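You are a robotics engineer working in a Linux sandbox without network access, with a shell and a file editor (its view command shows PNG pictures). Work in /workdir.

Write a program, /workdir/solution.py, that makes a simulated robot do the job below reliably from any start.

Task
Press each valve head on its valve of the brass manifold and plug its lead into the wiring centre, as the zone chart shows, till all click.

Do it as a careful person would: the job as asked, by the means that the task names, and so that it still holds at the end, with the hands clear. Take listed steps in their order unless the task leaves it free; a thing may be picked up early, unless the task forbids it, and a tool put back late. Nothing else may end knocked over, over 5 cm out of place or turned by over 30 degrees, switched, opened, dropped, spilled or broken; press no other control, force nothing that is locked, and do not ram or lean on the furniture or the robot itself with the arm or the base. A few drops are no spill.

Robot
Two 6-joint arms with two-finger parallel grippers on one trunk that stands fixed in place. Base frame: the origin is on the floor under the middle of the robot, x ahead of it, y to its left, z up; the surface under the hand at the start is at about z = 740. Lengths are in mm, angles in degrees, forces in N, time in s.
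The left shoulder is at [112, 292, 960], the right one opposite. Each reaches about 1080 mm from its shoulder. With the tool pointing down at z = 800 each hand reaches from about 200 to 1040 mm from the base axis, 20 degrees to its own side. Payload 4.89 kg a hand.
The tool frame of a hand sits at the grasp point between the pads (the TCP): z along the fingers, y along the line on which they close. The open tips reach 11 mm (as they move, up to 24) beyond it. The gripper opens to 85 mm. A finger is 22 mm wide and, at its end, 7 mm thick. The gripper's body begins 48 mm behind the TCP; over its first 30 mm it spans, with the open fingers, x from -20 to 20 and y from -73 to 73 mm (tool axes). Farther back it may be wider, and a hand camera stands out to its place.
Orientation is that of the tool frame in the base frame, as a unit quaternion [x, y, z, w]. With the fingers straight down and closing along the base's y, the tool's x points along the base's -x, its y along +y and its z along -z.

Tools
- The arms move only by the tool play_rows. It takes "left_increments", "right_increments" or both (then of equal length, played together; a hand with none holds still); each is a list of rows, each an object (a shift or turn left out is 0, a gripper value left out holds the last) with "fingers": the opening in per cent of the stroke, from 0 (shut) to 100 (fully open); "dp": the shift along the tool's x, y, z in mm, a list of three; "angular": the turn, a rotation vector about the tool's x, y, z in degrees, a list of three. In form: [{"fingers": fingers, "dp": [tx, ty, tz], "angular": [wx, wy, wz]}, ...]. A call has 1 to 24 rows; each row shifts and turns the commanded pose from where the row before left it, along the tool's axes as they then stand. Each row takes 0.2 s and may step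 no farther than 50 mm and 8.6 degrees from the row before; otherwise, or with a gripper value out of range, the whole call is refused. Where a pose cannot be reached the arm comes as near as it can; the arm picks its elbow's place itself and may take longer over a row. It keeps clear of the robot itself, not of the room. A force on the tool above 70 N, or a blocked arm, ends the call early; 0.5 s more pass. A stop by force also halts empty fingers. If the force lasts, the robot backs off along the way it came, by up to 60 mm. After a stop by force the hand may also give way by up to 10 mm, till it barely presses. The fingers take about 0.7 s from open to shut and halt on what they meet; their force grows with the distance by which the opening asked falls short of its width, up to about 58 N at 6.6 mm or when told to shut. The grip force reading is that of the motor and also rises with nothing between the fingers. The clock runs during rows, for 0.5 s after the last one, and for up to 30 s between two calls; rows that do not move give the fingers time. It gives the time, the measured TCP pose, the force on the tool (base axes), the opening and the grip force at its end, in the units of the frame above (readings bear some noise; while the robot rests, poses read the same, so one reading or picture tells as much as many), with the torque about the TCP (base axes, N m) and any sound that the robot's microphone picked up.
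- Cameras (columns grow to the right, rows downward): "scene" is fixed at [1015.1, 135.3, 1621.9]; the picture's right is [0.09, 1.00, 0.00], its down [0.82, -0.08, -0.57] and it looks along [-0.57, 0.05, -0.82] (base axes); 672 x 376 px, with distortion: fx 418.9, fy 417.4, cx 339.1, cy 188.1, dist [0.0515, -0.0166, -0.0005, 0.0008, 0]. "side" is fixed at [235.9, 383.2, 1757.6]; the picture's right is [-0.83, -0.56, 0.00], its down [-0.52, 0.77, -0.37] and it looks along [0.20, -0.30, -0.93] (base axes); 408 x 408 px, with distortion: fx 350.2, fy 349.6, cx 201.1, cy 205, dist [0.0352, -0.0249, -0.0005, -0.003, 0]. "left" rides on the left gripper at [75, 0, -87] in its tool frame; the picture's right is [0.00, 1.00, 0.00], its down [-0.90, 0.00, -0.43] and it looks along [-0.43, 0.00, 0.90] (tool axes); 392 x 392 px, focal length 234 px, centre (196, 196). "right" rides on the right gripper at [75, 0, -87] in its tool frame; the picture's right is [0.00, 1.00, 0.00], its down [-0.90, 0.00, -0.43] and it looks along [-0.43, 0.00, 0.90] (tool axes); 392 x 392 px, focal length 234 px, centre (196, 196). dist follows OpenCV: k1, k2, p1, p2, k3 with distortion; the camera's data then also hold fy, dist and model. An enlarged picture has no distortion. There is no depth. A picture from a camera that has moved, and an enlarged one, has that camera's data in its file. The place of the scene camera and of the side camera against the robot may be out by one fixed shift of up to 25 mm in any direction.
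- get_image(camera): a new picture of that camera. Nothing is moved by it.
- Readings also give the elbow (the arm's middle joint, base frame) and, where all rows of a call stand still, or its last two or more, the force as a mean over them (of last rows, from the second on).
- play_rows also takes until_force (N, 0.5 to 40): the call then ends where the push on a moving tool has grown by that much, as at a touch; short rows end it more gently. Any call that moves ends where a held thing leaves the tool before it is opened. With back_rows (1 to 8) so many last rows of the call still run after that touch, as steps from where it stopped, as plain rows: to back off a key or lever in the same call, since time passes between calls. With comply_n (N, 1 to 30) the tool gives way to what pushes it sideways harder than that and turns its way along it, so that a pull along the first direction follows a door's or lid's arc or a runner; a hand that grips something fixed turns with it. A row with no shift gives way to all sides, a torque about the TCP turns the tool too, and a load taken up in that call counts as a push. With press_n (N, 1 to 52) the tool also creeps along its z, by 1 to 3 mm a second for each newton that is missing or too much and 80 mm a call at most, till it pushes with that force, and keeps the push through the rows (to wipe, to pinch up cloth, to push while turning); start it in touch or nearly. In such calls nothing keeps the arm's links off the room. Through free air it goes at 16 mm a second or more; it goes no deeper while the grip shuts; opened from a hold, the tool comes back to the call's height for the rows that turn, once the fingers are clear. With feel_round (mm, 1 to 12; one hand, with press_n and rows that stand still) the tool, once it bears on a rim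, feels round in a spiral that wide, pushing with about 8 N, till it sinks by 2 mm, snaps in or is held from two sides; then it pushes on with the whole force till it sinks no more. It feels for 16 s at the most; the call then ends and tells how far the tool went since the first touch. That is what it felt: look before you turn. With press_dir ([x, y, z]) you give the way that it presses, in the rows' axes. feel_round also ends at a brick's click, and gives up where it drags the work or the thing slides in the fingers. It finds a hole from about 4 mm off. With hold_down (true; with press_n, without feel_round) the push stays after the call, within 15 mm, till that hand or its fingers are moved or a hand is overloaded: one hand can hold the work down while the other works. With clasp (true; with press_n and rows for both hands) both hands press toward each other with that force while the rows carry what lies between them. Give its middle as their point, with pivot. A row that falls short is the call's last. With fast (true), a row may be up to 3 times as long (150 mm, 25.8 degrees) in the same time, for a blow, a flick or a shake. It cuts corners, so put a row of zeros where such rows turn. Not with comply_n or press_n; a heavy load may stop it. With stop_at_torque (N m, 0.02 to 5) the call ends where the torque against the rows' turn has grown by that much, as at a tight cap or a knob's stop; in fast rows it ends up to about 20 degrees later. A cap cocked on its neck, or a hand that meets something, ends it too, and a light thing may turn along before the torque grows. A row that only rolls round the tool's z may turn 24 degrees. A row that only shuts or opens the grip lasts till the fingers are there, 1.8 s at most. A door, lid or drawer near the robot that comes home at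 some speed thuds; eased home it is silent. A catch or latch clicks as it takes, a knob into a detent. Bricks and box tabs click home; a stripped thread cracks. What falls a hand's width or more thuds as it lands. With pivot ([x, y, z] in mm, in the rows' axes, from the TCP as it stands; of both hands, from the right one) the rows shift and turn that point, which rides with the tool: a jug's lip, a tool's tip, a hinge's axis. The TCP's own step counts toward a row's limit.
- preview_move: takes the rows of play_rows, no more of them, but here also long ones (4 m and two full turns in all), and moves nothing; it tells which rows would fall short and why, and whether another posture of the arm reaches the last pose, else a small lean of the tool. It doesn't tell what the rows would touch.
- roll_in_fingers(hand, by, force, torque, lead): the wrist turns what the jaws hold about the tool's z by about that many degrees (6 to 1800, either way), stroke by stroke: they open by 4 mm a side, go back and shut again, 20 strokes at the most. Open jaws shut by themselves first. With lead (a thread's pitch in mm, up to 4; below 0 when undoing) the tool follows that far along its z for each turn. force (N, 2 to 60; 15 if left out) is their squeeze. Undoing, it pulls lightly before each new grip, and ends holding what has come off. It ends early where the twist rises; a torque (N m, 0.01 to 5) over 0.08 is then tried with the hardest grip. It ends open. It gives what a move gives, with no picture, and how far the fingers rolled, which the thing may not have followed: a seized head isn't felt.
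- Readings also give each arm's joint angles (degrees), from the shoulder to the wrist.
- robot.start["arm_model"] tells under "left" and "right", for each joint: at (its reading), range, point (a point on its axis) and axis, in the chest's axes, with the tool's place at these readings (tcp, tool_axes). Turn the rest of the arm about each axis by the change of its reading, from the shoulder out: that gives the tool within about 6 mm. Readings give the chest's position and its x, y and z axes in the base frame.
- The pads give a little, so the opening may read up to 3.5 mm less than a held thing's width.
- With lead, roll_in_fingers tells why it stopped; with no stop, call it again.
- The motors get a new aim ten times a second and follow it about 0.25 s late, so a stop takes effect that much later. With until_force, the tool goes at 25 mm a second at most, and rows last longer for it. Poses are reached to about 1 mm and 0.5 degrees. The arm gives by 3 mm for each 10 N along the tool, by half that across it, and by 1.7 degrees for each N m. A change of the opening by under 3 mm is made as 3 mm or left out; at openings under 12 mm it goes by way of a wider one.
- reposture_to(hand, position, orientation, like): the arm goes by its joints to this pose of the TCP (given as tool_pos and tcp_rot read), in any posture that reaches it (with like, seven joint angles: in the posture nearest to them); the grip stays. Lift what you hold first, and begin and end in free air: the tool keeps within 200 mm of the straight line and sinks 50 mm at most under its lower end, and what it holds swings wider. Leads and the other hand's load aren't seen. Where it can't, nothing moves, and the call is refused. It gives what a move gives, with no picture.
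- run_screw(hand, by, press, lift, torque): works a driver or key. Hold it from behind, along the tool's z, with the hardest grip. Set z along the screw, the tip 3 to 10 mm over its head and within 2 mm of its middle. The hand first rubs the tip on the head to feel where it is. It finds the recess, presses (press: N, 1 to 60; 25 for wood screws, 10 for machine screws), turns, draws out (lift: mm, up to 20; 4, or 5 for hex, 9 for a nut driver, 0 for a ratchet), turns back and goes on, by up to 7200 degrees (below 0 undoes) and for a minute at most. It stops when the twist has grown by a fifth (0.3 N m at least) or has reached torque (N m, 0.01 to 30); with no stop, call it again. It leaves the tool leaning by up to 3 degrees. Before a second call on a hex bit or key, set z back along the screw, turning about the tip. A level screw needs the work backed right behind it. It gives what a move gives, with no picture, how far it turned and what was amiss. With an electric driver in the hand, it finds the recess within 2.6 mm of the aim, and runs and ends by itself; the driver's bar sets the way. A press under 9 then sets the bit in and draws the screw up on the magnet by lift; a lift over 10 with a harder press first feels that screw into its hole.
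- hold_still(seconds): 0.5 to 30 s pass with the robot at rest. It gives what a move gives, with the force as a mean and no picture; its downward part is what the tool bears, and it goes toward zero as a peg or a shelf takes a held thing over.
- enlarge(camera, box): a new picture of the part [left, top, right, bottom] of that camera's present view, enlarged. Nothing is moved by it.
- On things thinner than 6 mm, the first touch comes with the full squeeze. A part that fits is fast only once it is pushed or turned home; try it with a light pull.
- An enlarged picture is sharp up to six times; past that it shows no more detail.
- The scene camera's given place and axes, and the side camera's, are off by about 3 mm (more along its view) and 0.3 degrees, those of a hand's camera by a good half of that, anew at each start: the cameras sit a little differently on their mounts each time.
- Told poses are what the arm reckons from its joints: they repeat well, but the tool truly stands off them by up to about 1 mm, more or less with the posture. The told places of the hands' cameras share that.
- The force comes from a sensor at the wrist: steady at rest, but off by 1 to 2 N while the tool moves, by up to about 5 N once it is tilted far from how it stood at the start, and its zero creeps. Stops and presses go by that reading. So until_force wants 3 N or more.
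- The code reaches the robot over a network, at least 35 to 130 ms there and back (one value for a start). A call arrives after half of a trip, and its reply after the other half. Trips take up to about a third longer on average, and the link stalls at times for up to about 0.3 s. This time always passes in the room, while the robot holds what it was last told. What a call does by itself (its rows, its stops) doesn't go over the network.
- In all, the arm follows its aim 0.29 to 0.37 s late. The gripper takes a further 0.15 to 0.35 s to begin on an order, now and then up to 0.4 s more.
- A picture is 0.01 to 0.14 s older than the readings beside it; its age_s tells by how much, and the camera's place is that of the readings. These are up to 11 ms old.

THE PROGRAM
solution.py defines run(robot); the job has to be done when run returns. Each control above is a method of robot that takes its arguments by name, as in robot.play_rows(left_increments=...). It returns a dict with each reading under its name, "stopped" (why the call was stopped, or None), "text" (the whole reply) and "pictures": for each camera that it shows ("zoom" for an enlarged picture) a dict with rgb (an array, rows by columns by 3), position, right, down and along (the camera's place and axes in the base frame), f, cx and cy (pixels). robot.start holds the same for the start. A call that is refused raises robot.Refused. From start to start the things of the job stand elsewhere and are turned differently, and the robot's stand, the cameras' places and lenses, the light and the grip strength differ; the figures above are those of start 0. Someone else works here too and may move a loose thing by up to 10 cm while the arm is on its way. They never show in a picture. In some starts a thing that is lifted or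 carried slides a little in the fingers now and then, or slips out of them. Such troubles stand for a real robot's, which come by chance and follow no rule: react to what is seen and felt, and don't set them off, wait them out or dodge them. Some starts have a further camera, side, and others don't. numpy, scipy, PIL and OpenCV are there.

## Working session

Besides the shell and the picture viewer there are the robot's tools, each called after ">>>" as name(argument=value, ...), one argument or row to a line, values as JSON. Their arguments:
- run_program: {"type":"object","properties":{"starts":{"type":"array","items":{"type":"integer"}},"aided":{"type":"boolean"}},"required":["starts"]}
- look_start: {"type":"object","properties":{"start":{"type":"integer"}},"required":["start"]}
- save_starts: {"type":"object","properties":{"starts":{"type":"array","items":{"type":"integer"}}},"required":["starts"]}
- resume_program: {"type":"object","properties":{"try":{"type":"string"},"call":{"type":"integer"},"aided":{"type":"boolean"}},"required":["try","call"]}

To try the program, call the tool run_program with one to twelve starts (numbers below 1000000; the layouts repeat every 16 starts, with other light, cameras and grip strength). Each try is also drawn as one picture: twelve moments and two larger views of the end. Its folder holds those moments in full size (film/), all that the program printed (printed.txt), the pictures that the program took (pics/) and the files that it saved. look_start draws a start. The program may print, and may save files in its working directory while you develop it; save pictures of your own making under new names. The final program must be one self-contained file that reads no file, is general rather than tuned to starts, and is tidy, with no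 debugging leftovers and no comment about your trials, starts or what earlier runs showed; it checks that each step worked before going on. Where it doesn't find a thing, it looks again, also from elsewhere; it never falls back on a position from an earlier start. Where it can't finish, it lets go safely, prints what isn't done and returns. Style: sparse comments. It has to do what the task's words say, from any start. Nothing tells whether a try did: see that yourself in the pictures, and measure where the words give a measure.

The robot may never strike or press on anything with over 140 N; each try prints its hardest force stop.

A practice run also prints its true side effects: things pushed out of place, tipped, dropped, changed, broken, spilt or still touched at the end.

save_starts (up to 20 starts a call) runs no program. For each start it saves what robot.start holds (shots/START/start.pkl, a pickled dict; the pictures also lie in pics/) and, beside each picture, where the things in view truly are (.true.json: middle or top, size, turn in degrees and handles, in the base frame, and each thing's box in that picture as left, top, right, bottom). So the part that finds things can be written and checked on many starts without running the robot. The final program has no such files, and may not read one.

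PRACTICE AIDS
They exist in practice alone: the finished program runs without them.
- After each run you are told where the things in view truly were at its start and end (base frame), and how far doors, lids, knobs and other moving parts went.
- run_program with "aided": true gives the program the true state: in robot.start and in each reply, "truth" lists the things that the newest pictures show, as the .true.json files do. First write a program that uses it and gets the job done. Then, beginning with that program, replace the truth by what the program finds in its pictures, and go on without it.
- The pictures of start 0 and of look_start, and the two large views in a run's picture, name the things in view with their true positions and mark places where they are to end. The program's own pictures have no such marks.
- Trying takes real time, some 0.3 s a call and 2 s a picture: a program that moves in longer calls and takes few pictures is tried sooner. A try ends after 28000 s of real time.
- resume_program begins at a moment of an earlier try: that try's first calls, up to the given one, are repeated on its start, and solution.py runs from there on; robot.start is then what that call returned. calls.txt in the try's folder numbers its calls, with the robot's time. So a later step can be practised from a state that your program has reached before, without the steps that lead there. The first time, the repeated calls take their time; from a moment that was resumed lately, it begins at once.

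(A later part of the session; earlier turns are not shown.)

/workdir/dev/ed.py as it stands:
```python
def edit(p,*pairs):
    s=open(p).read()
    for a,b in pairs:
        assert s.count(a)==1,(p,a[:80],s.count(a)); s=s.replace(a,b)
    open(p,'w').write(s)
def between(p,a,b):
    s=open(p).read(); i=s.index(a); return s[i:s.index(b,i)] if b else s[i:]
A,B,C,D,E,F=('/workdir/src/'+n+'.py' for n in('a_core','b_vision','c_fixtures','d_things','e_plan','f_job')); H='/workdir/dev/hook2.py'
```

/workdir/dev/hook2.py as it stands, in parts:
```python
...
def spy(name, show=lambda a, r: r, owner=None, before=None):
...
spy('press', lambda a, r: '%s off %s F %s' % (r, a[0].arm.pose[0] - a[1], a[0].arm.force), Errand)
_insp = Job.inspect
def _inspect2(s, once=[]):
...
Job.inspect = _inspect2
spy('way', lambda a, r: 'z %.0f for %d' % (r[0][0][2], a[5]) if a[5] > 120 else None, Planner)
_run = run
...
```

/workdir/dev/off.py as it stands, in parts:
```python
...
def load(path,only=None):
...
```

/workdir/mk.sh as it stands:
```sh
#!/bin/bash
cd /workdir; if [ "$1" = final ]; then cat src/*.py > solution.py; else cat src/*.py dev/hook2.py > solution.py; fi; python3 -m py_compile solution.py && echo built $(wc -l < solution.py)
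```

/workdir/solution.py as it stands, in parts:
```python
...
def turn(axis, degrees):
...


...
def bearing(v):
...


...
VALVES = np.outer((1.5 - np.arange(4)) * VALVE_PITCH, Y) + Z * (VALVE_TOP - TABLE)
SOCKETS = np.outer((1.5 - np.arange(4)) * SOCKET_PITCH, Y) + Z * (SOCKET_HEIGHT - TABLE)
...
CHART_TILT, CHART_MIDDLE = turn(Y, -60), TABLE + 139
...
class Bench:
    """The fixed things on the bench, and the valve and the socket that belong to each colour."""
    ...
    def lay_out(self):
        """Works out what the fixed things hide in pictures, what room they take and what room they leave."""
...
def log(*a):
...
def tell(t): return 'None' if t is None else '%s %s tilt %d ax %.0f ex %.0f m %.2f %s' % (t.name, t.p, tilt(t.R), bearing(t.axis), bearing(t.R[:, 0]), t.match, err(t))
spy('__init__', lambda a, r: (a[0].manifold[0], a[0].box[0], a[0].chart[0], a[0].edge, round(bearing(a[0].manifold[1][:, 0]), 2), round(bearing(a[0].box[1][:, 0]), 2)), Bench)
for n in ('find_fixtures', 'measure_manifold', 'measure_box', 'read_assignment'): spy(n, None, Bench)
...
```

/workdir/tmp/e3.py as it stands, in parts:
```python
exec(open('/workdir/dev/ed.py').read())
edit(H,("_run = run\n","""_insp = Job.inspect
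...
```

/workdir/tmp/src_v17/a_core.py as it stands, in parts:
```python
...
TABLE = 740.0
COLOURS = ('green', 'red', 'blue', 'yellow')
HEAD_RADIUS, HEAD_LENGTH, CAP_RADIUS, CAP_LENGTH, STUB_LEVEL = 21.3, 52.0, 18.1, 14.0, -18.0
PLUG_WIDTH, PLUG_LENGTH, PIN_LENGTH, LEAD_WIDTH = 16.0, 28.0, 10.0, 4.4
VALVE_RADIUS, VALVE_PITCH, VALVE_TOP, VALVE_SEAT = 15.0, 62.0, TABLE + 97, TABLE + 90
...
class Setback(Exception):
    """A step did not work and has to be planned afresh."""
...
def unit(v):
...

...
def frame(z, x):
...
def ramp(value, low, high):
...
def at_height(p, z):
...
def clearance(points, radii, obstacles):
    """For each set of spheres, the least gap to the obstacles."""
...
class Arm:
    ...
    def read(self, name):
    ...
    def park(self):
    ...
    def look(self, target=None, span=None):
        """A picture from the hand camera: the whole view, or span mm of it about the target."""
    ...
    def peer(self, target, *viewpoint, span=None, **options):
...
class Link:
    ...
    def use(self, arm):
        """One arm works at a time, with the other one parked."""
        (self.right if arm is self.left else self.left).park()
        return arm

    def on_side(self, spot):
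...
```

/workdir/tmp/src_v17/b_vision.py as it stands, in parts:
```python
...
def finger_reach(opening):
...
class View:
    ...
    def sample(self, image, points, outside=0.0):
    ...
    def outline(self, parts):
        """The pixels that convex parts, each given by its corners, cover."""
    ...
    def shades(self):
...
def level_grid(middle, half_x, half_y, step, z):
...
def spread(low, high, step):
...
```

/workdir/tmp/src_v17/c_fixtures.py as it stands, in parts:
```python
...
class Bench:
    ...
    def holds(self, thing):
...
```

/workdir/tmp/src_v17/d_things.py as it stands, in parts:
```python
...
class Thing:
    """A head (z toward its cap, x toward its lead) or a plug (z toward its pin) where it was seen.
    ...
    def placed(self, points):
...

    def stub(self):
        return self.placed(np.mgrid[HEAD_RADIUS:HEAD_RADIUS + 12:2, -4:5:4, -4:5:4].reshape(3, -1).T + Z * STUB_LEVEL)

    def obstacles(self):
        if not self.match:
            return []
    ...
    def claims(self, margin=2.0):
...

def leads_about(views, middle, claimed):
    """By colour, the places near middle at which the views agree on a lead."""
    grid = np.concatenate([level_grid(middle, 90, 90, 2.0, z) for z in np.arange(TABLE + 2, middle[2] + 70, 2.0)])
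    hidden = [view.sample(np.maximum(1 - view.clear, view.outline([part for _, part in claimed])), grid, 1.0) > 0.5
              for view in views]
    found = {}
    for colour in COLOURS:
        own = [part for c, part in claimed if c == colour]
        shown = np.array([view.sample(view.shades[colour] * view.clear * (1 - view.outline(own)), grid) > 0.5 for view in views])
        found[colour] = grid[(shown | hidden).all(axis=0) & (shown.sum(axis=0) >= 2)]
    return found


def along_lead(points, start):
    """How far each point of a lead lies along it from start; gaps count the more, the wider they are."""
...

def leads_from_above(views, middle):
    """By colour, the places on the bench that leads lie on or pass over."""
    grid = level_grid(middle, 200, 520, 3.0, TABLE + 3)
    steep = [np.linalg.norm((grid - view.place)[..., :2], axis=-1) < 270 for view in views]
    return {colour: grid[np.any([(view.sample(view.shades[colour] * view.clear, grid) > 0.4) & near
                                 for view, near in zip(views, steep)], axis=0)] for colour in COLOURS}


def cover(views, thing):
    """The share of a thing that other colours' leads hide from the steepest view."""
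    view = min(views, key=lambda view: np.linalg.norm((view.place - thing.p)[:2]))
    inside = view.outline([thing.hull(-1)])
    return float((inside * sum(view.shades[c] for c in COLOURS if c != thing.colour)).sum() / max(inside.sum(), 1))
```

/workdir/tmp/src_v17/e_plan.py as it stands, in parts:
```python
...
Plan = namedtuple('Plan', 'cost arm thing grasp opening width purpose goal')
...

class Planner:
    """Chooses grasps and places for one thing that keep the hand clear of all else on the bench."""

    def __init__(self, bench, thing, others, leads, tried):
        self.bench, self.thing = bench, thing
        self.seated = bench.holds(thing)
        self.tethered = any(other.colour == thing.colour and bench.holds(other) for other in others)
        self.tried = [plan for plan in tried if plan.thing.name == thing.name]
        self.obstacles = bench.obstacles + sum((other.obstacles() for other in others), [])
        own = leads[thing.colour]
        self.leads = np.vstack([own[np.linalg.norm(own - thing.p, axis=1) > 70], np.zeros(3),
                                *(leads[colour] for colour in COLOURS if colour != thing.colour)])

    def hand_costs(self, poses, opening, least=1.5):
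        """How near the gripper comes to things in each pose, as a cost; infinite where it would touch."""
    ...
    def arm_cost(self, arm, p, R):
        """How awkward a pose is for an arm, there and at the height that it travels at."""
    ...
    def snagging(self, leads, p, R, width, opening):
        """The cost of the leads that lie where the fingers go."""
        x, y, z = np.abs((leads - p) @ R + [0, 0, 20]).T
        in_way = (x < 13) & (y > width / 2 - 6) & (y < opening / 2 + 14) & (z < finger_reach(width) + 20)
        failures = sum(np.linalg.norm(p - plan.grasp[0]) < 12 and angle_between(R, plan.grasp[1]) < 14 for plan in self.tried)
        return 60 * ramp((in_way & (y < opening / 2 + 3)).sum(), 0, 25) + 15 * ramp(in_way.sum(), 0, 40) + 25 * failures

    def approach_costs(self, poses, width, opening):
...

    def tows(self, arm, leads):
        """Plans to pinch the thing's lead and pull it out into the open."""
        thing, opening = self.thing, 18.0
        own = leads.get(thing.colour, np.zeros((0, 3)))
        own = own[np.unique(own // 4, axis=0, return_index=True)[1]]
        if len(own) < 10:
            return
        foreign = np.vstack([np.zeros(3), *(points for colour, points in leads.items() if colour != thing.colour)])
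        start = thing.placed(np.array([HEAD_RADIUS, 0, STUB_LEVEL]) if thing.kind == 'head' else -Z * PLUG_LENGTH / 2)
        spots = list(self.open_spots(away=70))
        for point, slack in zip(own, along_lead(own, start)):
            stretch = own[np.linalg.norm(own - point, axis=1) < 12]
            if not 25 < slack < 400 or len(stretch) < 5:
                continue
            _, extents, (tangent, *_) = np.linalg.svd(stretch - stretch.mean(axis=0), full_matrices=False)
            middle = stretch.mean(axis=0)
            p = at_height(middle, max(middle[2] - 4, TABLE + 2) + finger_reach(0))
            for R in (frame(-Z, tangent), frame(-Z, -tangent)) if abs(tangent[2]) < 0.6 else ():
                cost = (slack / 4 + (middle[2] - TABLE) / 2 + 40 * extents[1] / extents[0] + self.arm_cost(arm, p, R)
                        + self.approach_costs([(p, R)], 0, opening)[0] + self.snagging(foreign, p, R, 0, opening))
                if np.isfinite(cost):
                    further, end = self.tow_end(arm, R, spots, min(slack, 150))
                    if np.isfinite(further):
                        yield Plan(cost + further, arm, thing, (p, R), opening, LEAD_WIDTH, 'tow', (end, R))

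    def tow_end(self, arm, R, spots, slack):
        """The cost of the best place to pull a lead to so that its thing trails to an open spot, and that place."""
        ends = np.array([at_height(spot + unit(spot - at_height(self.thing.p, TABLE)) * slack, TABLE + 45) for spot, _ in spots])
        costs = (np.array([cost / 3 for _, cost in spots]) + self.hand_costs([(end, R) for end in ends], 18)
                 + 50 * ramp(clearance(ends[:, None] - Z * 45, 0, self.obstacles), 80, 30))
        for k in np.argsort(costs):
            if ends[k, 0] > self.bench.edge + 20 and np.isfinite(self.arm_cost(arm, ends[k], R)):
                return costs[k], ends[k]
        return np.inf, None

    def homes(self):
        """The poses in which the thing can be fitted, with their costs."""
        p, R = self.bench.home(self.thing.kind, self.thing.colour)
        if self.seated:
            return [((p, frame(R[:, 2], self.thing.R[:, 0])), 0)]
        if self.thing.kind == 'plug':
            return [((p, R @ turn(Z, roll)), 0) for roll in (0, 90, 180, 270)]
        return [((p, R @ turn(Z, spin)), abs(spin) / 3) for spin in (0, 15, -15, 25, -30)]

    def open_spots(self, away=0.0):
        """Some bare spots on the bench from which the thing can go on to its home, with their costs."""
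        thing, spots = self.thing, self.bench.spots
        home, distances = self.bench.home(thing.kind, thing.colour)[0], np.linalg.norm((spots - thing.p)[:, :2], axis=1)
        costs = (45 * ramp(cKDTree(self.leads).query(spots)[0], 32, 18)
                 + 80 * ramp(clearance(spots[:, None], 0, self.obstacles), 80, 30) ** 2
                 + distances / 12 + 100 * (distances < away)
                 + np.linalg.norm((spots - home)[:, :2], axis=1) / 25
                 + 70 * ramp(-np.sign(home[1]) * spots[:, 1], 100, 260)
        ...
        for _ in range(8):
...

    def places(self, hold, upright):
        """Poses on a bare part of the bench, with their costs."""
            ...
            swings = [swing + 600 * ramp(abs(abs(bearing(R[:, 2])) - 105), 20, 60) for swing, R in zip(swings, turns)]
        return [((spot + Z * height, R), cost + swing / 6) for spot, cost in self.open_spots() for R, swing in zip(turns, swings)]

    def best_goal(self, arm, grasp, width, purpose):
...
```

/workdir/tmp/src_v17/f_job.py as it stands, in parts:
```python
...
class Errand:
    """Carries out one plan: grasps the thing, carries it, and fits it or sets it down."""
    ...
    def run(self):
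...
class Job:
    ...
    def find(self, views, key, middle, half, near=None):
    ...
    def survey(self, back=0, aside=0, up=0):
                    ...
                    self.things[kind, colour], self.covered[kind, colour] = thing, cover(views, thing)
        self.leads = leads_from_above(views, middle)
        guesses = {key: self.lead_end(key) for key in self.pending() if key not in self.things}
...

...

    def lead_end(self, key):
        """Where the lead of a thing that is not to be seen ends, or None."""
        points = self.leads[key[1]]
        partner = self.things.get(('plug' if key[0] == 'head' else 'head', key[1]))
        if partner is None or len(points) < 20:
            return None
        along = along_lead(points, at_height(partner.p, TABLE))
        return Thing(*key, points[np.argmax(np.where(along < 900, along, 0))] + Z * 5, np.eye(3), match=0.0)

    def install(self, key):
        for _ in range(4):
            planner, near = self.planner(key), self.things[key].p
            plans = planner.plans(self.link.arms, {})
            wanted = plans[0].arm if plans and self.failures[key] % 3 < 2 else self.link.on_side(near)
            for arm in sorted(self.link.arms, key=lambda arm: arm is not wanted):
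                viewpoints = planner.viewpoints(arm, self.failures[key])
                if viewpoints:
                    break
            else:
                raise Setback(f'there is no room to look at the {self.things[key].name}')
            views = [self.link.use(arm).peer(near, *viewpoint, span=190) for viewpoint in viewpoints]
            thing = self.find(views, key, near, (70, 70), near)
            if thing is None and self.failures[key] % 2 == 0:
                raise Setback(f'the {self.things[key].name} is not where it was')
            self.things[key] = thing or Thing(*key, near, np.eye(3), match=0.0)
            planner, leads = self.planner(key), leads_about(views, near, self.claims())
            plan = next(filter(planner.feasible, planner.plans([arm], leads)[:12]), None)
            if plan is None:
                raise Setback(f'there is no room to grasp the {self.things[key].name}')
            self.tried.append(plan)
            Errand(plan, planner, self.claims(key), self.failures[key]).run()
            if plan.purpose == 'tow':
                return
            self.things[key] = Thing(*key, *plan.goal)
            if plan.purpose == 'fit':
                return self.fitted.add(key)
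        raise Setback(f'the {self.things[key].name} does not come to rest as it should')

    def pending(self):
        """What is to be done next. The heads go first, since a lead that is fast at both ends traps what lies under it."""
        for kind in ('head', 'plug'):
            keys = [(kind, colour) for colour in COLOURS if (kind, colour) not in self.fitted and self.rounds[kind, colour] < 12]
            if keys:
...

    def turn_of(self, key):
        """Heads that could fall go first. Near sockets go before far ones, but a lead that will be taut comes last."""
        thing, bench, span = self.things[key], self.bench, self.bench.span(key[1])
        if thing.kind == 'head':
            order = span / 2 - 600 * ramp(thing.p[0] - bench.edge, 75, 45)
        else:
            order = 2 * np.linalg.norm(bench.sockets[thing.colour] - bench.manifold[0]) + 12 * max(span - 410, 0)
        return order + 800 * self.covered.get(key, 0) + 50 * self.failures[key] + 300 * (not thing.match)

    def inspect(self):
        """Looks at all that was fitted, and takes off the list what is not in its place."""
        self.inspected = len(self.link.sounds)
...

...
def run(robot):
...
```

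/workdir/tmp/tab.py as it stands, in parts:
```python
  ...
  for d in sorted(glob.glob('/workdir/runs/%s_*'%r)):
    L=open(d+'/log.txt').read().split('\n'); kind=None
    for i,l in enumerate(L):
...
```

View /workdir/tmp/a.png

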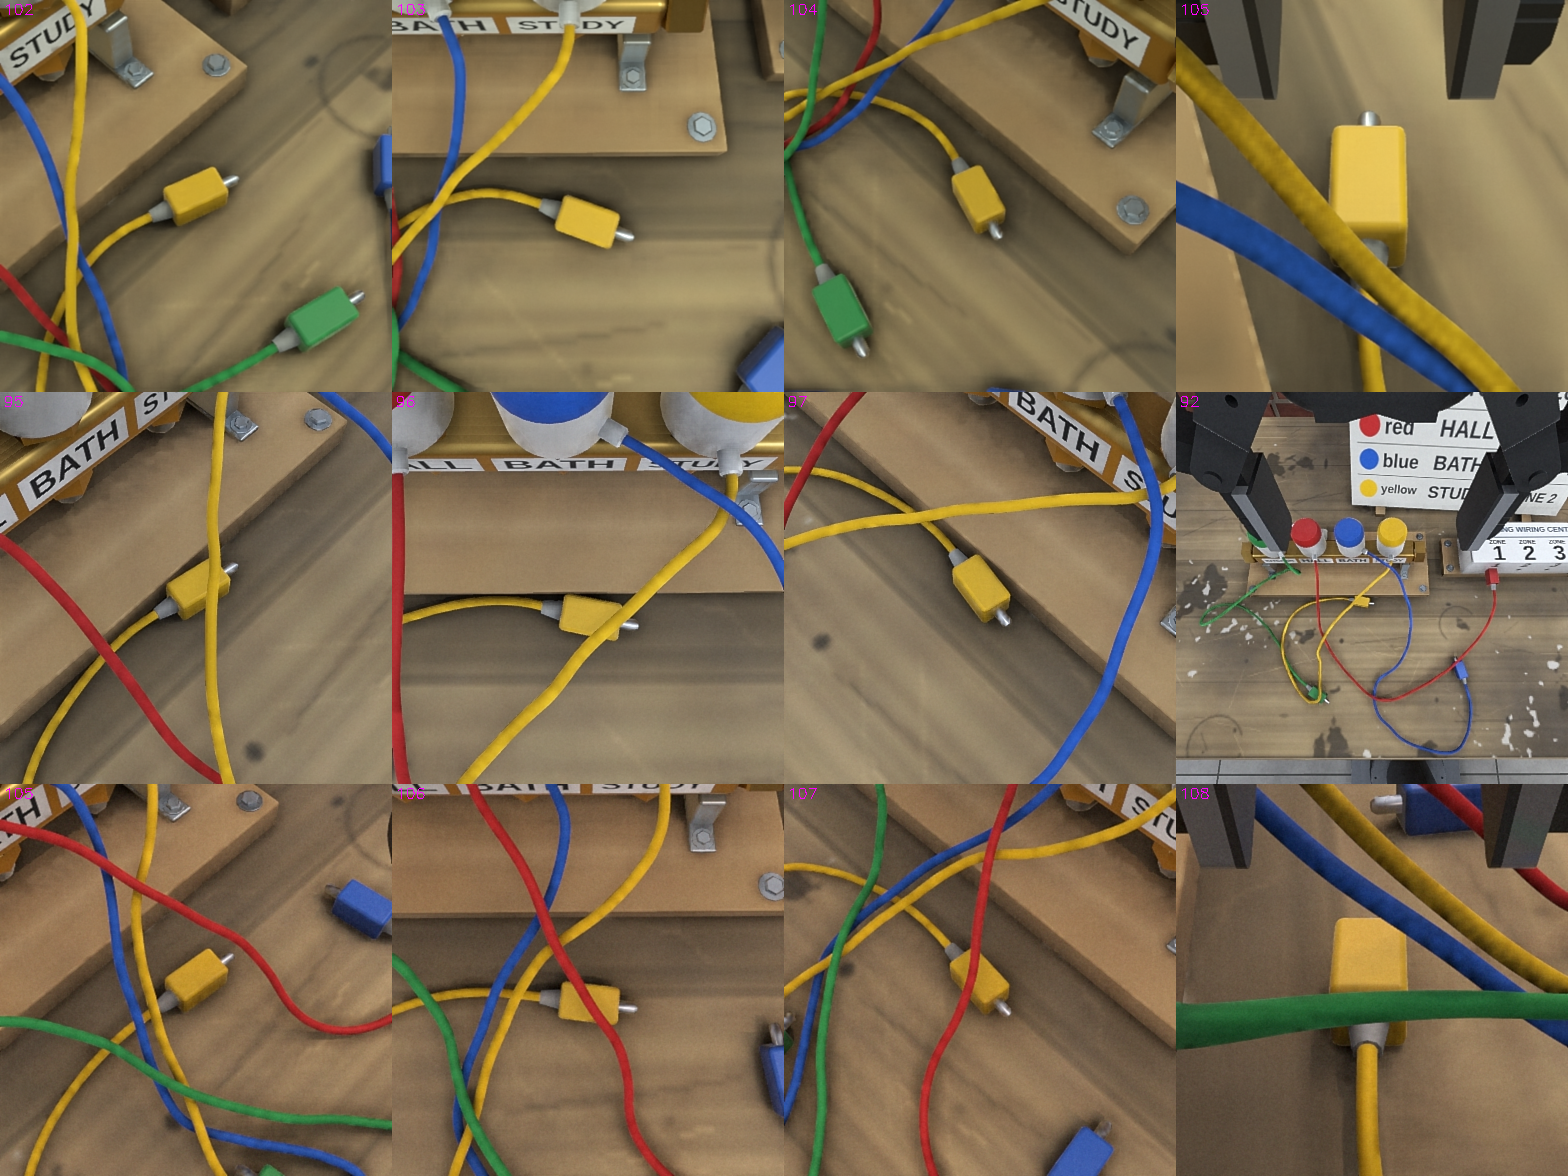

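```bash
cd /workdir; cat > tmp/e.py <<'E'
exec(open('/workdir/dev/ed.py').read())
edit(A,("PLUG_WIDTH, PLUG_LENGTH, PIN_LENGTH, LEAD_WIDTH = 16.0, 28.0, 10.0, 4.4","PLUG_WIDTH, PLUG_LENGTH, PIN_LENGTH, LEAD_WIDTH, LEAD_LENGTH = 16.0, 28.0, 10.0, 4.4, 530.0"))
edit(D,
('''    def stub(self):
        return self.placed(np.mgrid[HEAD_RADIUS:HEAD_RADIUS + 12:2, -4:5:4, -4:5:4].reshape(3, -1).T + Z * STUB_LEVEL)
''','''    def stub(self):
        """The stiff start of a head's lead, which stands out farther when it does not rest on the bench."""
        end = HEAD_RADIUS + (22 if self.p[2] > VALVE_SEAT else 12)
        return self.placed(np.mgrid[HEAD_RADIUS:end:2, -4:5:4, -4:5:4].reshape(3, -1).T + Z * STUB_LEVEL)
'''),
('''def leads_about(views, middle, claimed):''','''def leads_about(views, middle, half, claimed):'''),
("level_grid(middle, 90, 90, 2.0, z)","level_grid(middle, half, half, 2.0, z)"),
(between(D,"def leads_from_above","def cover"),
'''def leads_from_above(views, middle, claimed):
    """By colour, the places on the bench that leads lie on or pass over."""
    grid, found = level_grid(middle, 200, 520, 3.0, TABLE + 3), {}
    steep = [np.linalg.norm((grid - view.place)[..., :2], axis=-1) < 270 for view in views]
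    for colour in COLOURS:
        own = [part for c, part in claimed if c == colour]
        shown = [view.sample(view.shades[colour] * view.clear * (1 - view.outline(own)), grid) > 0.4 for view in views]
        found[colour] = grid[np.any(np.logical_and(shown, steep), axis=0)]
    return found


'''))
edit(E,
('''        self.tethered = any(other.colour == thing.colour and bench.holds(other) for other in others)
''','''        self.partner = next((other for other in others if other.colour == thing.colour), None)
        self.tethered = self.partner is not None and bench.holds(self.partner)
'''),
('''        self.leads = np.vstack([own[np.linalg.norm(own - thing.p, axis=1) > 70], np.zeros(3),
                                *(leads[colour] for colour in COLOURS if colour != thing.colour)])
''','''        self.spot_costs = self.rate_spots(np.vstack([own[np.linalg.norm(own - thing.p, axis=1) > 70], np.zeros(3),
                                                     *(leads[colour] for colour in COLOURS if colour != thing.colour)]))

    def rate_spots(self, leads):
        """How ill each spot on the bench suits the thing as a place from which to go on to its home."""
        spots, home = self.bench.spots, self.bench.home(self.thing.kind, self.thing.colour)[0]
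        return (45 * ramp(cKDTree(leads).query(spots)[0], 32, 18)
                + 80 * ramp(clearance(spots[:, None], 0, self.obstacles), 80, 30) ** 2
                + np.linalg.norm((spots - self.thing.p)[:, :2], axis=1) / 12
                + np.linalg.norm((spots - home)[:, :2], axis=1) / 25
                + 70 * ramp(-np.sign(home[1]) * spots[:, 1], 100, 260)
                + 40 * ramp(spots[:, 0] - self.bench.edge, 130, 50))
'''),
("return 60 * ramp((in_way & (y < opening / 2 + 3)).sum(), 0, 25)","return 85 * ramp((in_way & (y < opening / 2 + 3)).sum(), 0, 30)"),
(between(E,"    def tows(self","    def homes"),
'''    def tows(self, arm, leads):
        """Plans to pinch the thing's lead and pull it out into the open."""
        thing, opening = self.thing, 18.0
        own = leads.get(thing.colour, np.zeros((0, 3)))
        own = own[np.unique(own // 4, axis=0, return_index=True)[1]]
        if len(own) < 10:
            return
        foreign = np.vstack([np.zeros(3), *(points for colour, points in leads.items() if colour != thing.colour)])
        start = thing.placed(np.array([HEAD_RADIUS, 0, STUB_LEVEL]) if thing.kind == 'head' else -Z * PLUG_LENGTH / 2)
        slacks = along_lead(own, start)
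        for k in np.unique(own // 10, axis=0, return_index=True)[1]:
            stretch, slack = own[np.linalg.norm(own - own[k], axis=1) < 12], slacks[k]
            middle = stretch.mean(axis=0)
            tether = np.linalg.norm(middle - self.partner.p) if self.partner else LEAD_LENGTH / 2
            if not 25 < slack < 400 or len(stretch) < 5 or tether < 100 * self.tethered:
                continue
            _, extents, (tangent, *_) = np.linalg.svd(stretch - middle, full_matrices=False)
            p = at_height(middle, max(middle[2] - 4, TABLE + 2) + finger_reach(0))
            for R in (frame(-Z, tangent), frame(-Z, -tangent)) if abs(tangent[2]) < 0.6 else ():
                cost = (slack / 4 + (middle[2] - TABLE) / 2 + 40 * extents[1] / extents[0] + self.arm_cost(arm, p, R)
                        + self.approach_costs([(p, R)], 0, opening)[0] + self.snagging(foreign, p, R, 0, opening))
                if np.isfinite(cost):
                    overhanging = not thing.match and thing.p[0] < self.bench.edge + 15
                    further, end = self.tow_end(arm, R, max(slack, LEAD_LENGTH - tether) if overhanging else slack)
                    if np.isfinite(further):
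                        yield Plan(cost + further, arm, thing, (p, R), opening, LEAD_WIDTH, 'tow', (end, R))

    def tow_end(self, arm, R, slack):
        """The cost of the best place to pull a lead to so that its thing trails to an open spot, and that place."""
        spots = self.bench.spots
        ways = spots - at_height(self.thing.p, TABLE - 1)
        ends = spots + unit(ways) * [slack, slack, 0] + Z * 45
        costs = (self.spot_costs / 3 + 35 * (np.linalg.norm(ways, axis=1) < 70)
                 + 50 * ramp(clearance(ends[:, None] - Z * 45, 0, self.obstacles), 80, 30)
                 + np.where(ends[:, 0] < self.bench.edge + 20, np.inf, 0))
        if self.partner:
            costs += np.maximum(np.linalg.norm(ends - self.partner.p, axis=1) + slack - LEAD_LENGTH, 0) / 2
        for k in spread(ends, costs):
            crowding = self.hand_costs([(ends[k], R)], 18)[0]
            if np.isfinite(crowding + self.arm_cost(arm, ends[k], R)):
                return costs[k] + crowding, ends[k]
        return np.inf, None

'''),
(between(E,"    def open_spots","    def places"),""),
('''        return [((spot + Z * height, R), cost + swing / 6) for spot, cost in self.open_spots() for R, swing in zip(turns, swings)]
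''','''        return [((self.bench.spots[k] + Z * height, R), self.spot_costs[k] + swing / 6)
                for k in spread(self.bench.spots, self.spot_costs) for R, swing in zip(turns, swings)]
'''),
('''class Planner:''','''def spread(places, costs, count=8):
    """The indices of some cheap places that lie apart from each other."""
    for _ in range(count):
        best = np.argmin(costs)
        yield best
        costs = np.where(np.linalg.norm(places - places[best], axis=1) < 45, np.inf, costs)


class Planner:'''))
edit(F,
("self.leads = leads_from_above(views, middle)","self.leads = leads_from_above(views, middle, self.claims())"),
(between(F,"    def lead_end(self","    def pending"),
'''    def lead_end(self, key):
        """Where the lead of a thing that is not to be seen ends or leaves the bench, or None."""
        points = self.leads[key[1]]
        points = points[points[:, 0] < self.bench.spots[:, 0].max()]
        partner = self.things.get(('plug' if key[0] == 'head' else 'head', key[1]))
        if partner is None or len(points) < 20:
            return None
        along = along_lead(points, at_height(partner.p, TABLE))
        at_edge = (abs(points[:, 0] - self.bench.edge) < 8) & np.isfinite(along) & (self.rounds[key] % 3 < 2)
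        return Thing(*key, points[np.argmax(np.where(along < 900, along, 0) + 900 * at_edge)] + Z * 5, np.eye(3), match=0.0)

    def study(self, key, arm):
        """Looks at a thing from close by; gives an errand that this arm can do with it, or None."""
        near, guessed = self.things[key].p, not self.things[key].match
        viewpoints = self.planner(key).viewpoints(arm, self.failures[key])
        if not viewpoints:
            return None
        awkward, close, wide = guessed or self.failures[key], [], []
        for viewpoint in viewpoints:
            close.append(self.link.use(arm).peer(near, *viewpoint, span=190))
            wide.append(arm.look() if awkward else close[-1])
        thing = self.find(close, key, near, (70, 70), near)
        if thing is None and not guessed and self.failures[key] % 2 == 0:
            raise Setback(f'the {self.things[key].name} is not where it was')
        self.things[key] = thing or Thing(*key, near, np.eye(3), match=0.0)
        planner, leads = self.planner(key), leads_about(wide, near, 180 if awkward else 90, self.claims())
        plan = next(filter(planner.feasible, planner.plans([arm], leads)[:12]), None)
        return plan and Errand(plan, planner, self.claims(key), self.failures[key])

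    def install(self, key):
        for step in range(4):
            plans = self.planner(key).plans(self.link.arms, {})
            varied = step == 0 and self.failures[key] % 3 == 2
            wanted = plans[0].arm if plans and not varied else self.link.on_side(self.things[key].p)
            errand = self.study(key, wanted) or self.study(key, self.link.other(wanted))
            if errand is None:
                raise Setback(f'there is no room to grasp the {self.things[key].name}')
            self.tried.append(errand.plan)
            errand.run()
            if errand.plan.purpose == 'tow':
                return
            self.things[key] = Thing(*key, *errand.plan.goal)
            if errand.plan.purpose == 'fit':
                return self.fitted.add(key)
        raise Setback(f'the {self.things[key].name} does not come to rest as it should')

'''),
("self.rounds[kind, colour] < 12","self.rounds[kind, colour] < 16"),
(between(F,"    def turn_of","    def inspect"),
'''    def turn_of(self, key):
        """What could fall goes first. Near sockets go before far ones, but a lead that will be taut comes last."""
        thing, bench, span = self.things[key], self.bench, self.bench.span(key[1])
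        if thing.kind == 'head':
            order = span / 2 - 600 * ramp(thing.p[0] - bench.edge, 75, 45)
        else:
            order = 2 * np.linalg.norm(bench.sockets[thing.colour] - bench.manifold[0]) + 12 * max(span - 410, 0)
            order -= 400 * bool(thing.match) * ramp(thing.p[0] - bench.edge, 50, 25)
        return order + 800 * self.covered.get(key, 0) + 50 * self.failures[key] + 300 * (not thing.match)

'''))
edit(A,('''        (self.right if arm is self.left else self.left).park()
        return arm
''','''        self.other(arm).park()
        return arm

    def other(self, arm):
        return self.right if arm is self.left else self.left
'''))
edit(H,(between(H,"_insp = Job.inspect","spy('way'"),""))
E
python3 tmp/e.py && ./mk.sh; cat dev/off.py | head -60; cat tmp/p.py | head -50; grep -n "def chart_corners" -A6 src/c_fixtures.py; grep -n "CHART_TILT" src/c_fixtures.py; grep -n "def find_fixed" -A22 src/c_fixtures.py
```

```text
built 1959
import pickle,glob,sys,time
for f in sorted(glob.glob('/workdir/src/[a-y]_*.py')): exec(compile(open(f).read(),f,'exec'))
np.set_printoptions(precision=1,suppress=True,linewidth=200)
class FakeArm:
    def __init__(s): s.camera_fix=np.zeros(6); s.white=np.ones(3)
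def mk(v,arms):
    a=arms[v['side']]; a.pose=v['pose']; a.width=v['width']; w=View(v['pic'],a); w.tag=v['tag']; w.side=v['side']; return w
def dataset(s,cal=True):
    V,T,_=pickle.load(open(f'/workdir/runs/007_start{s}/views.pkl','rb'))
    arms={k:FakeArm() for k in('left','right')}
    for k,g in(('left',1),('right',-1)):
        arms[k].white=white_point([mk(v,arms) for v in V if v['side']==k and v['tag'] in('over','cal')])
        if cal: arms[k].camera_fix=calibrate([mk(v,arms) for v in V if v['side']==k and v['tag']=='cal'],np.array([450,g*130,740.]))
    return [mk(v,arms) for v in V],T,arms
def paint(v):
    s=v.shades; out=np.zeros(v.rgb.shape,'f4')
    for k,c in dict(green=(0,1,0),red=(0,0,1),blue=(1,.3,0),yellow=(0,1,1),white=(.7,.7,.7)).items(): out+=s[k][...,None]*np.array(c,'f4')
    out=out*(.4+.6*v.clear[...,None]); out[...,0]+=.25*(1-v.clear)
    return (np.clip(out,0,1)*255).astype('u1')[::-1,::-1].copy()
def raw(v): return (v.rgb[::-1,::-1,::-1]*255).astype('u1').copy()
def load(path,only=None):
    V=pickle.load(open(path,'rb')); out=[]
    for n,v in enumerate(V):
        if only is not None and not (only(v) if callable(only) else n in only): out.append(None); continue
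        a=FakeArm(); a.pose=v['pose']; a.width=v['width']; a.camera_fix=v['fix']; a.white=v['white']
        w=View(v['pic'],a); w.tag=v['tag']; w.side=v['side']; w.truth=v.get('truth'); w.n=n; w.call=v.get('call'); out.append(w)
    return out
MAN={0:(625,250),1:(725,150),2:(675,200),3:(675,150),4:(625,100),5:(625,150),6:(625,100),7:(625,100),8:(625,200),9:(625,200),10:(525,150),11:(625,50),12:(625,100)}
def tname(kind,colour): return f'{colour} valve head' if kind=='head' else f'{colour} zone plug'
def draw(v,things):
    im=(v.rgb[:,:,::-1]*255).astype('u1').copy(); k=2; im=cv2.resize(im,None,fx=k,fy=k,interpolation=cv2.INTER_CUBIC)
    for t in things:
        if t is None: continue
        P=lambda x:np.round((v.project(x)+.5)*k-.5).astype('i4')
        cv2.polylines(im,[cv2.convexHull(P(t.hull()))],True,(255,0,255),1)
        cv2.line(im,tuple(P(t.p).tolist()),tuple(P(t.p+t.axis*35).tolist()),(255,255,0),1)
        if t.kind=='head':
            b=t.p+t.axis*STUB_LEVEL; cv2.line(im,tuple(P(b+t.R[:,0]*21).tolist()),tuple(P(b+t.R[:,0]*42).tolist()),(0,0,0),2)
    return im[::-1,::-1]
exec(open('dev/off.py').read())
class R0:
    def __init__(s,k): s.start=pickle.load(open(f'shots/{k}/start.pkl','rb'))
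for run,s in (('011',17),('011',19),('011',20),('011',26),('010',27),('010',28)):
    if len(sys.argv)>1 and str(s) not in sys.argv: continue
    V=load(f'runs/{run}_start{s}/views.pkl')[-4:]; m=np.array([*MAN[s%16],740.])
    link=Link(R0(s%16)); link.scan=lambda *a,**k:V
    b=Bench.__new__(Bench); b.link=link; b.manifold=(m,np.eye(3)); b.box=(m-[25,350,0],np.eye(3)); b.chart=(m+[200,-100,139],CHART_TILT); b.edge=m[0]-340
    b.valves=dict(zip(COLOURS,m+VALVES)); b.sockets=dict(zip(COLOURS,(b.box[0]+SOCKETS)[[2,0,3,1]])); b.lay_out()
    j=Job.__new__(Job); j.link,j.bench=link,b; j.things, j.leads, j.covered, j.fitted = {}, {}, {}, set(); j.rounds, j.failures, j.tried = Counter(), Counter(), []
    t0=time.time(); j.survey(); print('==',s,'%.1f'%(time.time()-t0))
    for key,t in j.things.items():
        t0=time.time(); pl=j.planner(key)
        try:
            P=(pl.plans(link.arms,{})+[None])[0]; hold=within(P.grasp,(t.p,t.R)); g=holding(hold,P.goal)
            print(key,t.p,'cov %.2f'%j.covered[key],P.arm.side,P.purpose,'cost %.0f'%P.cost,'open',P.opening,'tilt %.0f->%.0f'%tuple(np.degrees(np.arccos(-r[2,2])) for r in(P.grasp[1],g[1])),P.goal[0],pl.viewpoints(P.arm,0) and pl.viewpoints(P.arm,0)[0][3],'%.1fs'%(time.time()-t0))
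        except (Setback,AttributeError) as e: print(key,t.p,e)
27:def chart_corners(p, R):
28-    return p + box_corners((*-CHART_HALF, 0), (*CHART_HALF, 0)) @ R.T
29-
30-
31-def find_fixed(name, views, make, steps, middle, tilt=np.eye(3), claimed=()):
32-    """Searches the bench about middle for a large thing that roughly faces the robot; gives its place and axes."""
33-    evidence = Evidence(views, make(steps[0]), claimed=claimed)
7:CHART_TILT, CHART_MIDDLE = turn(Y, -60), TABLE + 139
184:        chart = find_fixed('chart', ahead, chart_shape, (24, 10), (850, 0, CHART_MIDDLE), CHART_TILT)
31:def find_fixed(name, views, make, steps, middle, tilt=np.eye(3), claimed=()):
32-    """Searches the bench about middle for a large thing that roughly faces the robot; gives its place and axes."""
33-    evidence = Evidence(views, make(steps[0]), claimed=claimed)
34-    places = level_grid(middle, 280, 480, steps[0] * 1.2, middle[2]).reshape(-1, 3)
35-    best = []
36-    for yaw in range(-24, 25, 8):
37-        R = turn(Z, yaw) @ tilt
38-        scores = evidence.rate(places, np.broadcast_to(R, (len(places), 3, 3)))
39-        best.append(evidence.climb(places[np.argmax(scores)], R, [X, Y], [Z / 100], steps[0] / 2, 1))
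40-    p, R, _ = max(best, key=lambda fit: fit[2])
41-    evidence = Evidence(views, make(steps[1]), claimed=claimed)
42-    p, R, _ = evidence.climb(p, R, [X, Y], [Z / 100], 2, 0.2)
43-    if evidence.match(p, R) < 0.35:
44-        raise Setback(f'the {name} is not to be seen')
45-    return p, R
46-
47-
48-def flatten(view, corner, across, down, size, scale):
49-    """A flat patch of the scene, seen square on: its brightness, and where that can be trusted."""
50-    columns, rows = np.meshgrid(*(np.arange(0.5, extent * scale) / scale for extent in size))
51-    points = corner + columns[..., None] * across + rows[..., None] * down
52-    return view.sample(view.shades['value'], points), points
53-
```

```bash
cd /workdir; cat > dev/resume.py <<'E'
# usage: resume.py RUN "gh rh bh yh rp ..." [extra python]  -> solution.py with the bench of that run and those things fitted
import sys,re,pickle,subprocess,numpy as np
d='/workdir/runs/'+sys.argv[1]
V=pickle.load(open(d+'/views.pkl','rb')); fix={v['side']:(v['fix'].tolist(),v['white'].tolist()) for v in V}
l=[l for l in open(d+'/log.txt') if l.startswith('__init__')][0]
n=[float(x) for x in re.findall(r'-?\d+\.?\d*(?:e-?\d+)?',l.split(' ',3)[3].replace('float64',''))]
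cy=n[12] if l.count('float64')>3 else np.degrees(np.arctan2(0,1))
subprocess.run('/workdir/mk.sh')
open('/workdir/solution.py','a').write(f'''
def _bench(s, link):
    s.link = link; n = {n}
    s.manifold, s.box, s.chart, s.edge = (np.array(n[0:3]), turn(Z, n[10])), (np.array(n[3:6]), turn(Z, n[11])), (np.array(n[6:9]), turn(Z, {cy}) @ CHART_TILT), n[9]
    s.valves = dict(zip(COLOURS, s.manifold[0] + VALVES @ s.manifold[1].T)); s.sockets = dict(zip(COLOURS, (s.box[0] + SOCKETS @ s.box[1].T)[[2, 0, 3, 1]]))
    for arm in link.arms: arm.camera_fix, arm.white = map(np.array, {fix}[arm.side])
    s.lay_out(); log('__init__ @0 v0', n)
Bench.__init__ = _bench
_ji = Job.__init__
def _job(s, link):
    _ji(s, link)
    for w in {sys.argv[2]!r}.split():
        key = dict(h='head', p='plug')[w[1]], [c for c in COLOURS if c[0] == w[0]][0]
        s.fitted.add(key); s.things[key] = Thing(*key, *s.bench.home(*key))
    {sys.argv[3] if len(sys.argv)>3 else 'pass'}
Job.__init__ = _job
''')
E
python3 - <<'E'
exec(open('/workdir/dev/ed.py').read())
edit(H,("round(bearing(a[0].box[1][:, 0]), 2)), Bench)","round(bearing(a[0].box[1][:, 0]), 2), round(bearing(-a[0].chart[1][:, 2]), 2)), Bench)"))
E
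python3 dev/resume.py 018_start42 "gh rh bh yh rp yp"; grep -E "^89[3-9] |^90[0-3] " runs/018_start42/trace.txt | cut -c1-120
```

```text
built 1959
893 1596 move r 1  [ 478.  -174.3  808.4] F [-25.3   1.9   4.7] w 15.9  snap
894 1597 move r 1  [ 478.  -174.4  808.8] F [-7.   1.6  1.4] w 15.9  
895 1599 g r 1  [ 477.8 -174.5  808.9] F [ 1.2  0.2 -0.6] w 31.6  
896 1602 move r 3 {'until_force': 7} [ 468.9 -174.9  867.2] F [ 1.1  0.  -1.3] w 31.6  
897 1605 move r 4 {'until_force': 7} [ 468.3 -174.6  934.7] F [ 1.4 -0.1 -0.6] w 31.6  
898 1607 move r 7  [ 447.3 -399.7 1090.9] F [ 0.2  0.4 -0.2] w 85.2  
899 1608 scan r 1  [ 447.4 -399.7 1090.9] F [-0.2  0.4 -0.2] w 85.2  
901 1610 move r 5  [ 447.9 -179.3 1090.7] F [-0.1 -0.7  0.2] w 85.2  
902 1611 scan r 1  [ 448.  -179.7 1090.7] F [-0.1 -0.6  0.1] w 85.2  
```

>>> resume_program(
  try="018_start42",
  call=898,
  aided=true,
)

```text
start 42: the program ran to its end; ended at 2847 s after 704 calls; force stops 0; side effects: none; picture: runs/019_start42/film.png
truly, at the start (base frame, mm): green valve lead middle [266.0, 173.0, 744.0]; green valve head middle [339.0, 26.0, 761.0], turned 12.0 degrees; green zone plug middle [327.0, 126.0, 748.0], turned 169.0 degrees; red valve lead middle [383.0, -245.0, 744.0]; red valve head middle [472.0, -129.0, 761.0], turned 171.0 degrees; red zone plug middle [410.0, -84.0, 748.0], turned 0.0 degrees; blue valve lead middle [358.0, -125.0, 751.0]; blue valve head middle [237.0, -66.0, 761.0], turned 59.0 degrees; blue zone plug middle [317.0, -111.0, 748.0], turned -2.0 degrees; yellow valve lead middle [331.0, 212.0, 747.0]; yellow valve head middle [248.0, 56.0, 762.0], turned 173.0 degrees; yellow zone plug middle [394.0, 162.0, 748.0], turned -162.0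 degrees; zone chart middle [691.0, 0.0, 876.0], turned -91.0 degrees
truly, at the end (base frame, mm): green valve lead middle [396.0, 83.0, 773.0]; green valve head middle [525.0, 243.0, 856.0], turned -55.0 degrees; green zone plug middle [440.0, 50.0, 748.0], turned -126.0 degrees; red valve lead middle [408.0, 13.0, 787.0]; red valve head middle [525.0, 181.0, 856.0], turned -80.0 degrees; red zone plug middle [486.0, -125.0, 783.0], turned -90.0 degrees; blue valve lead middle [442.0, -95.0, 786.0]; blue valve head middle [525.0, 119.0, 856.0], turned -59.0 degrees; blue zone plug middle [486.0, -275.0, 784.0], turned -90.0 degrees; yellow valve lead middle [461.0, -111.0, 791.0]; yellow valve head middle [525.0, 57.0, 856.0], turned -86.0 degrees; yellow zone plug middle [483.0, -176.0, 785.0], turned 92.0 degrees
Trying again: the blue plug is not where it was
Trying again: the green plug is held back
Trying again: the green plug is held back
Trying again: the green plug is held back
EXC D_RADIUS + 9), step, 0.5)
               ~~~~~^^^^^^^^^^^^^^^^^^^^^^^^^^^^^^^^^^^^^^^^^^^^^^^^^^^^^^^^^^^^^^^^
  File "solution.py", line 564, in lathe
    for share in spread(0, 1, step / length)[0]:
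                 ~~~~~~~~~~~~~~~~~~~~~~~~~~~^^^
TypeError: 'generator' object is not subscriptable
```

```bash
cd /workdir; sed -i 's/def spread(places, costs, count=8)/def scattered(places, costs, count=8)/; s/in spread(ends, costs)/in scattered(ends, costs)/; s/in spread(self.bench.spots/in scattered(self.bench.spots/' src/e_plan.py; cat src/*.py | grep -E "^(def|class) " | sed 's/[(:].*//' | sort | uniq -d; cut -c1-165 runs/019_start42/log.txt | grep -v "heard @.*snap" | head -100
```

```text
__init__ @0 v0 [524.8, 150.7, 740.0, 499.3, -199.8, 740.0, 728.0, -25.7, 879.0, 189.60000000000036, 0.1, -0.0, 4.5]
survey @13 v4 gp [443  22 748] t90; bp [183 -35 748] t0 ![174.0, -5.0, 513.0] GUESS 
======== @13 v4 plug blue
find @26 v10 None 
run @27 v10 [231.8  -3.9 766.7] right tow cost 157 open 18 tilt 0->0 goal [377.2 256.3 785. ]
   stop @30 row 5 (right hand): touch [0.8 0.2 0.5]
grip @32 v10 w 2.0 z 764.1 
survey @50 v14 gp [447   6 748] t90; bp [189 175 748] t0 ![186.0, 160.0, 524.0] GUESS 
======== @50 v14 plug blue
find @62 v20 None 
run @63 v20 [232.  144.7 779.6] left tow cost 208 open 18 tilt 0->0 goal [ 379.2 -119.9  785. ]
grip @68 v20 w 2.4 z 775.3 
survey @86 v24 gp [449   3 748] t90; bp [430  52 782] t53 ![180.0, -80.0, 544.0] 
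======== @86 v24 plug blue
find @96 v27 None 
SETBACK @96 v27 the blue plug is not where it was
survey @109 v31 gp [448   3 748] t90; bp [429  51 784] t89 ![180.0, -80.0, 544.0] 
======== @109 v31 plug blue
find @122 v37 None 
run @123 v37 [407.2  31.8 791.6] left tow cost 231 open 18 tilt 0->0 goal [ 334. -135.  785.]
grip @127 v37 w 2.4 z 787.3 
   stop @128 row 4 (left hand): touch [3.2 4.2 2.3]
survey @144 v41 gp [446   2 748] t90; bp [405  22 748] t0 ![179.0, -79.0, 543.0] GUESS 
======== @144 v41 plug green
find @154 v44 green plug [447.2   1.4 748. ] tilt 90 ax -67 ex 0 m 0.85 err [0.2 0.4 0. ] T90/-157.0 
run @155 v44 [404.2  78.8 766.5] left tow cost 135 open 18 tilt 0->0 goal [322.6 119.5 785. ]
   stop @158 row 5 (left hand): touch [-0.1  0.8  2.3]
grip @160 v44 w 0.0 z 768.2 
survey @177 v48 gp [446   0 748] t90; bp [378   4 748] t0 ![179.0, -79.0, 543.0] GUESS 
======== @177 v48 plug green
find @187 v51 green plug [446.7  -0.3 748. ] tilt 90 ax -63 ex 0 m 0.86 err [0.7 0.7 0. ] T90/-153.0 
run @188 v51 [407.6  66.  766.5] left tow cost 170 open 18 tilt 0->0 goal [ 290.2 -138.   785. ]
   stop @191 row 5 (left hand): touch [0.5 0.3 2.5]
grip @193 v51 w 3.2 z 763.9 
   stop @194 row 6 (left hand): touch [4.  4.2 0.7]
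survey @210 v55 gp [432  -6 750] t80; bp [183 -95 748] t0 ![179.0, -79.0, 543.0] GUESS 
======== @210 v55 plug blue
find @222 v61 None 
run @223 v61 [249.5 -28.1 768.8] right tow cost 270 open 18 tilt 0->0 goal [378.4 248.6 785. ]
   stop @226 row 5 (right hand): touch [-0.1  0.1  0.4]
grip @228 v61 w 2.0 z 764.3 
survey @245 v65 gp [443  -4 749] t88; bp [186 172 748] t0 ![184.0, 151.0, 524.0] GUESS 
======== @245 v65 plug green
find @255 v68 green plug [443.7  -5.3 748. ] tilt 90 ax -95 ex 0 m 0.89 err [-0.3 -0.3  0. ] T90/174.0 
run @256 v68 [415.8  39.9 802.4] right tow cost 254 open 18 tilt 0->0 goal [321.7 262.7 785. ]
grip @260 v68 w 2.0 z 798.5 
   stop @261 row 6 (right hand): touch [ 3.3 -1.6  0.4]
   stop @264 row 3 (right hand): touch [ 2.8 -1.7 -2.4]
   stop @265 row 2 (right hand): touch [ 4.9 -1.4 -3.6]
survey @281 v72 gp [443  85 748] t90; bp [189 148 748] t0 ![181.0, 112.0, 511.0] GUESS 
======== @281 v72 plug blue
find @293 v78 None 
run @294 v78 [230.6 108.5 776.5] left tow cost 307 open 18 tilt 0->0 goal [ 383.9 -134.9  785. ]
grip @299 v78 w 2.0 z 772.2 
survey @318 v82 gp [438  91 748] t90; bp [375  25 748] t0 ![181.0, -79.0, 544.0] GUESS 
======== @318 v82 plug blue
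find @332 v88 None 
run @333 v88 [378.3  44.3 799.9] left tow cost 324 open 18 tilt 0->0 goal [ 322.7 -137.6  785. ]
grip @337 v88 w 2.4 z 795.9 
   stop @338 row 3 (left hand): touch [5.9 3.4 2.5]
survey @354 v92 gp [437  90 748] t90; bp [375  28 748] t0 ![181.0, -78.0, 544.0] GUESS 
======== @354 v92 plug blue
find @367 v98 blue plug [436.   91.5 746.9] tilt 30 ax 174 ex -4 m 0.41 err [255.  169.5 202.9] T8/23.0 
run @368 v98 [377.8  31.5 796.7] left tow cost 382 open 18 tilt 0->0 goal [ 320.1 -147.   785. ]
grip @372 v98 w 3.2 z 793.0 
   stop @373 row 3 (left hand): touch [3.6 3.3 2.8]
survey @389 v102 gp [437  91 748] t90; bp [378  16 748] t0 ![181.0, -77.0, 543.0] GUESS 
======== @389 v102 plug blue
find @402 v108 None 
run @403 v108 [379.6  29.5 791.9] left tow cost 390 open 18 tilt 0->0 goal [ 308.7 -114.1  785. ]
grip @407 v108 w 2.4 z 787.3 
   stop @408 row 4 (left hand): touch [5.  3.1 2.5]
survey @424 v112 gp [438  92 748] t90; bp [183 -92 748] t0 ![180.0, -78.0, 543.0] GUESS 
======== @424 v112 plug blue
find @436 v118 None 
run @437 v118 [263.  -12.4 767.1] right tow cost 445 open 18 tilt 0->0 goal [374.8 255.2 785. ]
   stop @440 row 5 (right hand): touch [ 0.1 -0.2  0. ]
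grip @442 v118 w 2.4 z 764.2 
survey @459 v122 gp [405   7 748] t0 ![448.0, 59.0, 748.0] GUESS; bp [183 160 748] t0 ![188.0, 160.0, 518.0] GUESS 
======== @459 v122 plug blue
find @471 v128 None 
run @472 v128 [232.  143.4 775.8] left tow cost 480 open 18 tilt 0->0 goal [ 381.7 -136.9  785. ]
grip @476 v128 w 2.0 z 771.4 
survey @494 v132 gp [436  49 748] t90; bp [ 181 -111  748] t90 
======== @494 v132 plug blue
find @506 v138 blue plug [ 182.4 -111.1  746.8] tilt 99 ax 139 ex 163 m 0.38 err [ 0.4 -0.1 -0.2] T85/50.0 
run @507 v138 [ 272.5 -167.6  766.5] right tow cost 500 open 18 tilt 0->0 goal [ 400.7 -259.8  785. ]
   stop @511 row 5 (right hand): touch [ 0.6  0.2 -0.1]
grip @513 v138 w 3.2 z 764.4 
survey @530 v142 gp [435  53 757] t90 ![440.0, 51.0, 748.0]; bp [ 302 -221  748] t90 
======== @530 v142 plug blue
find @543 v148 blue plug [ 302.5 -220.6  748. ] tilt 90 ax 151 ex 0 m 0.89 err [-0.5 -0.6  0. ] T90/61.0 
run @544 v148 [ 311.5 -225.6  772.2] right fit cost 24 open 34 tilt 20->20 goal [ 485.3 -274.8  784.4]
sight_hold @555 v150 d [-0.1  0.  -0.1] ang 3.4 c 0.60 w 15.9 | nominal err [0.2 0.1 0.2] T90/-90.0 | seen err [0.2 0.1 0.1] T90/ 
press @570 v150 True off [ 1.1  0.4 -0.4] F [-19.   -0.4   1.3] 
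survey @587 v154 gp [433  51 756] t89 ![440.0, 51.0, 748.0] 
======== @587 v154 plug green
find @596 v157 green plug [440.5  51.8 748. ] tilt 90 ax -36 ex 0 m 0.81 err [0.5 0.8 0. ] T90/-126.0 
run @597 v157 [422.6  65.  771. ] left fit cost 143 open 25 tilt 42->42 goal [ 485.3 -224.8  784.4]
   stop @604 row 5 (left hand): touch [0.2 5.1 1.3]
```

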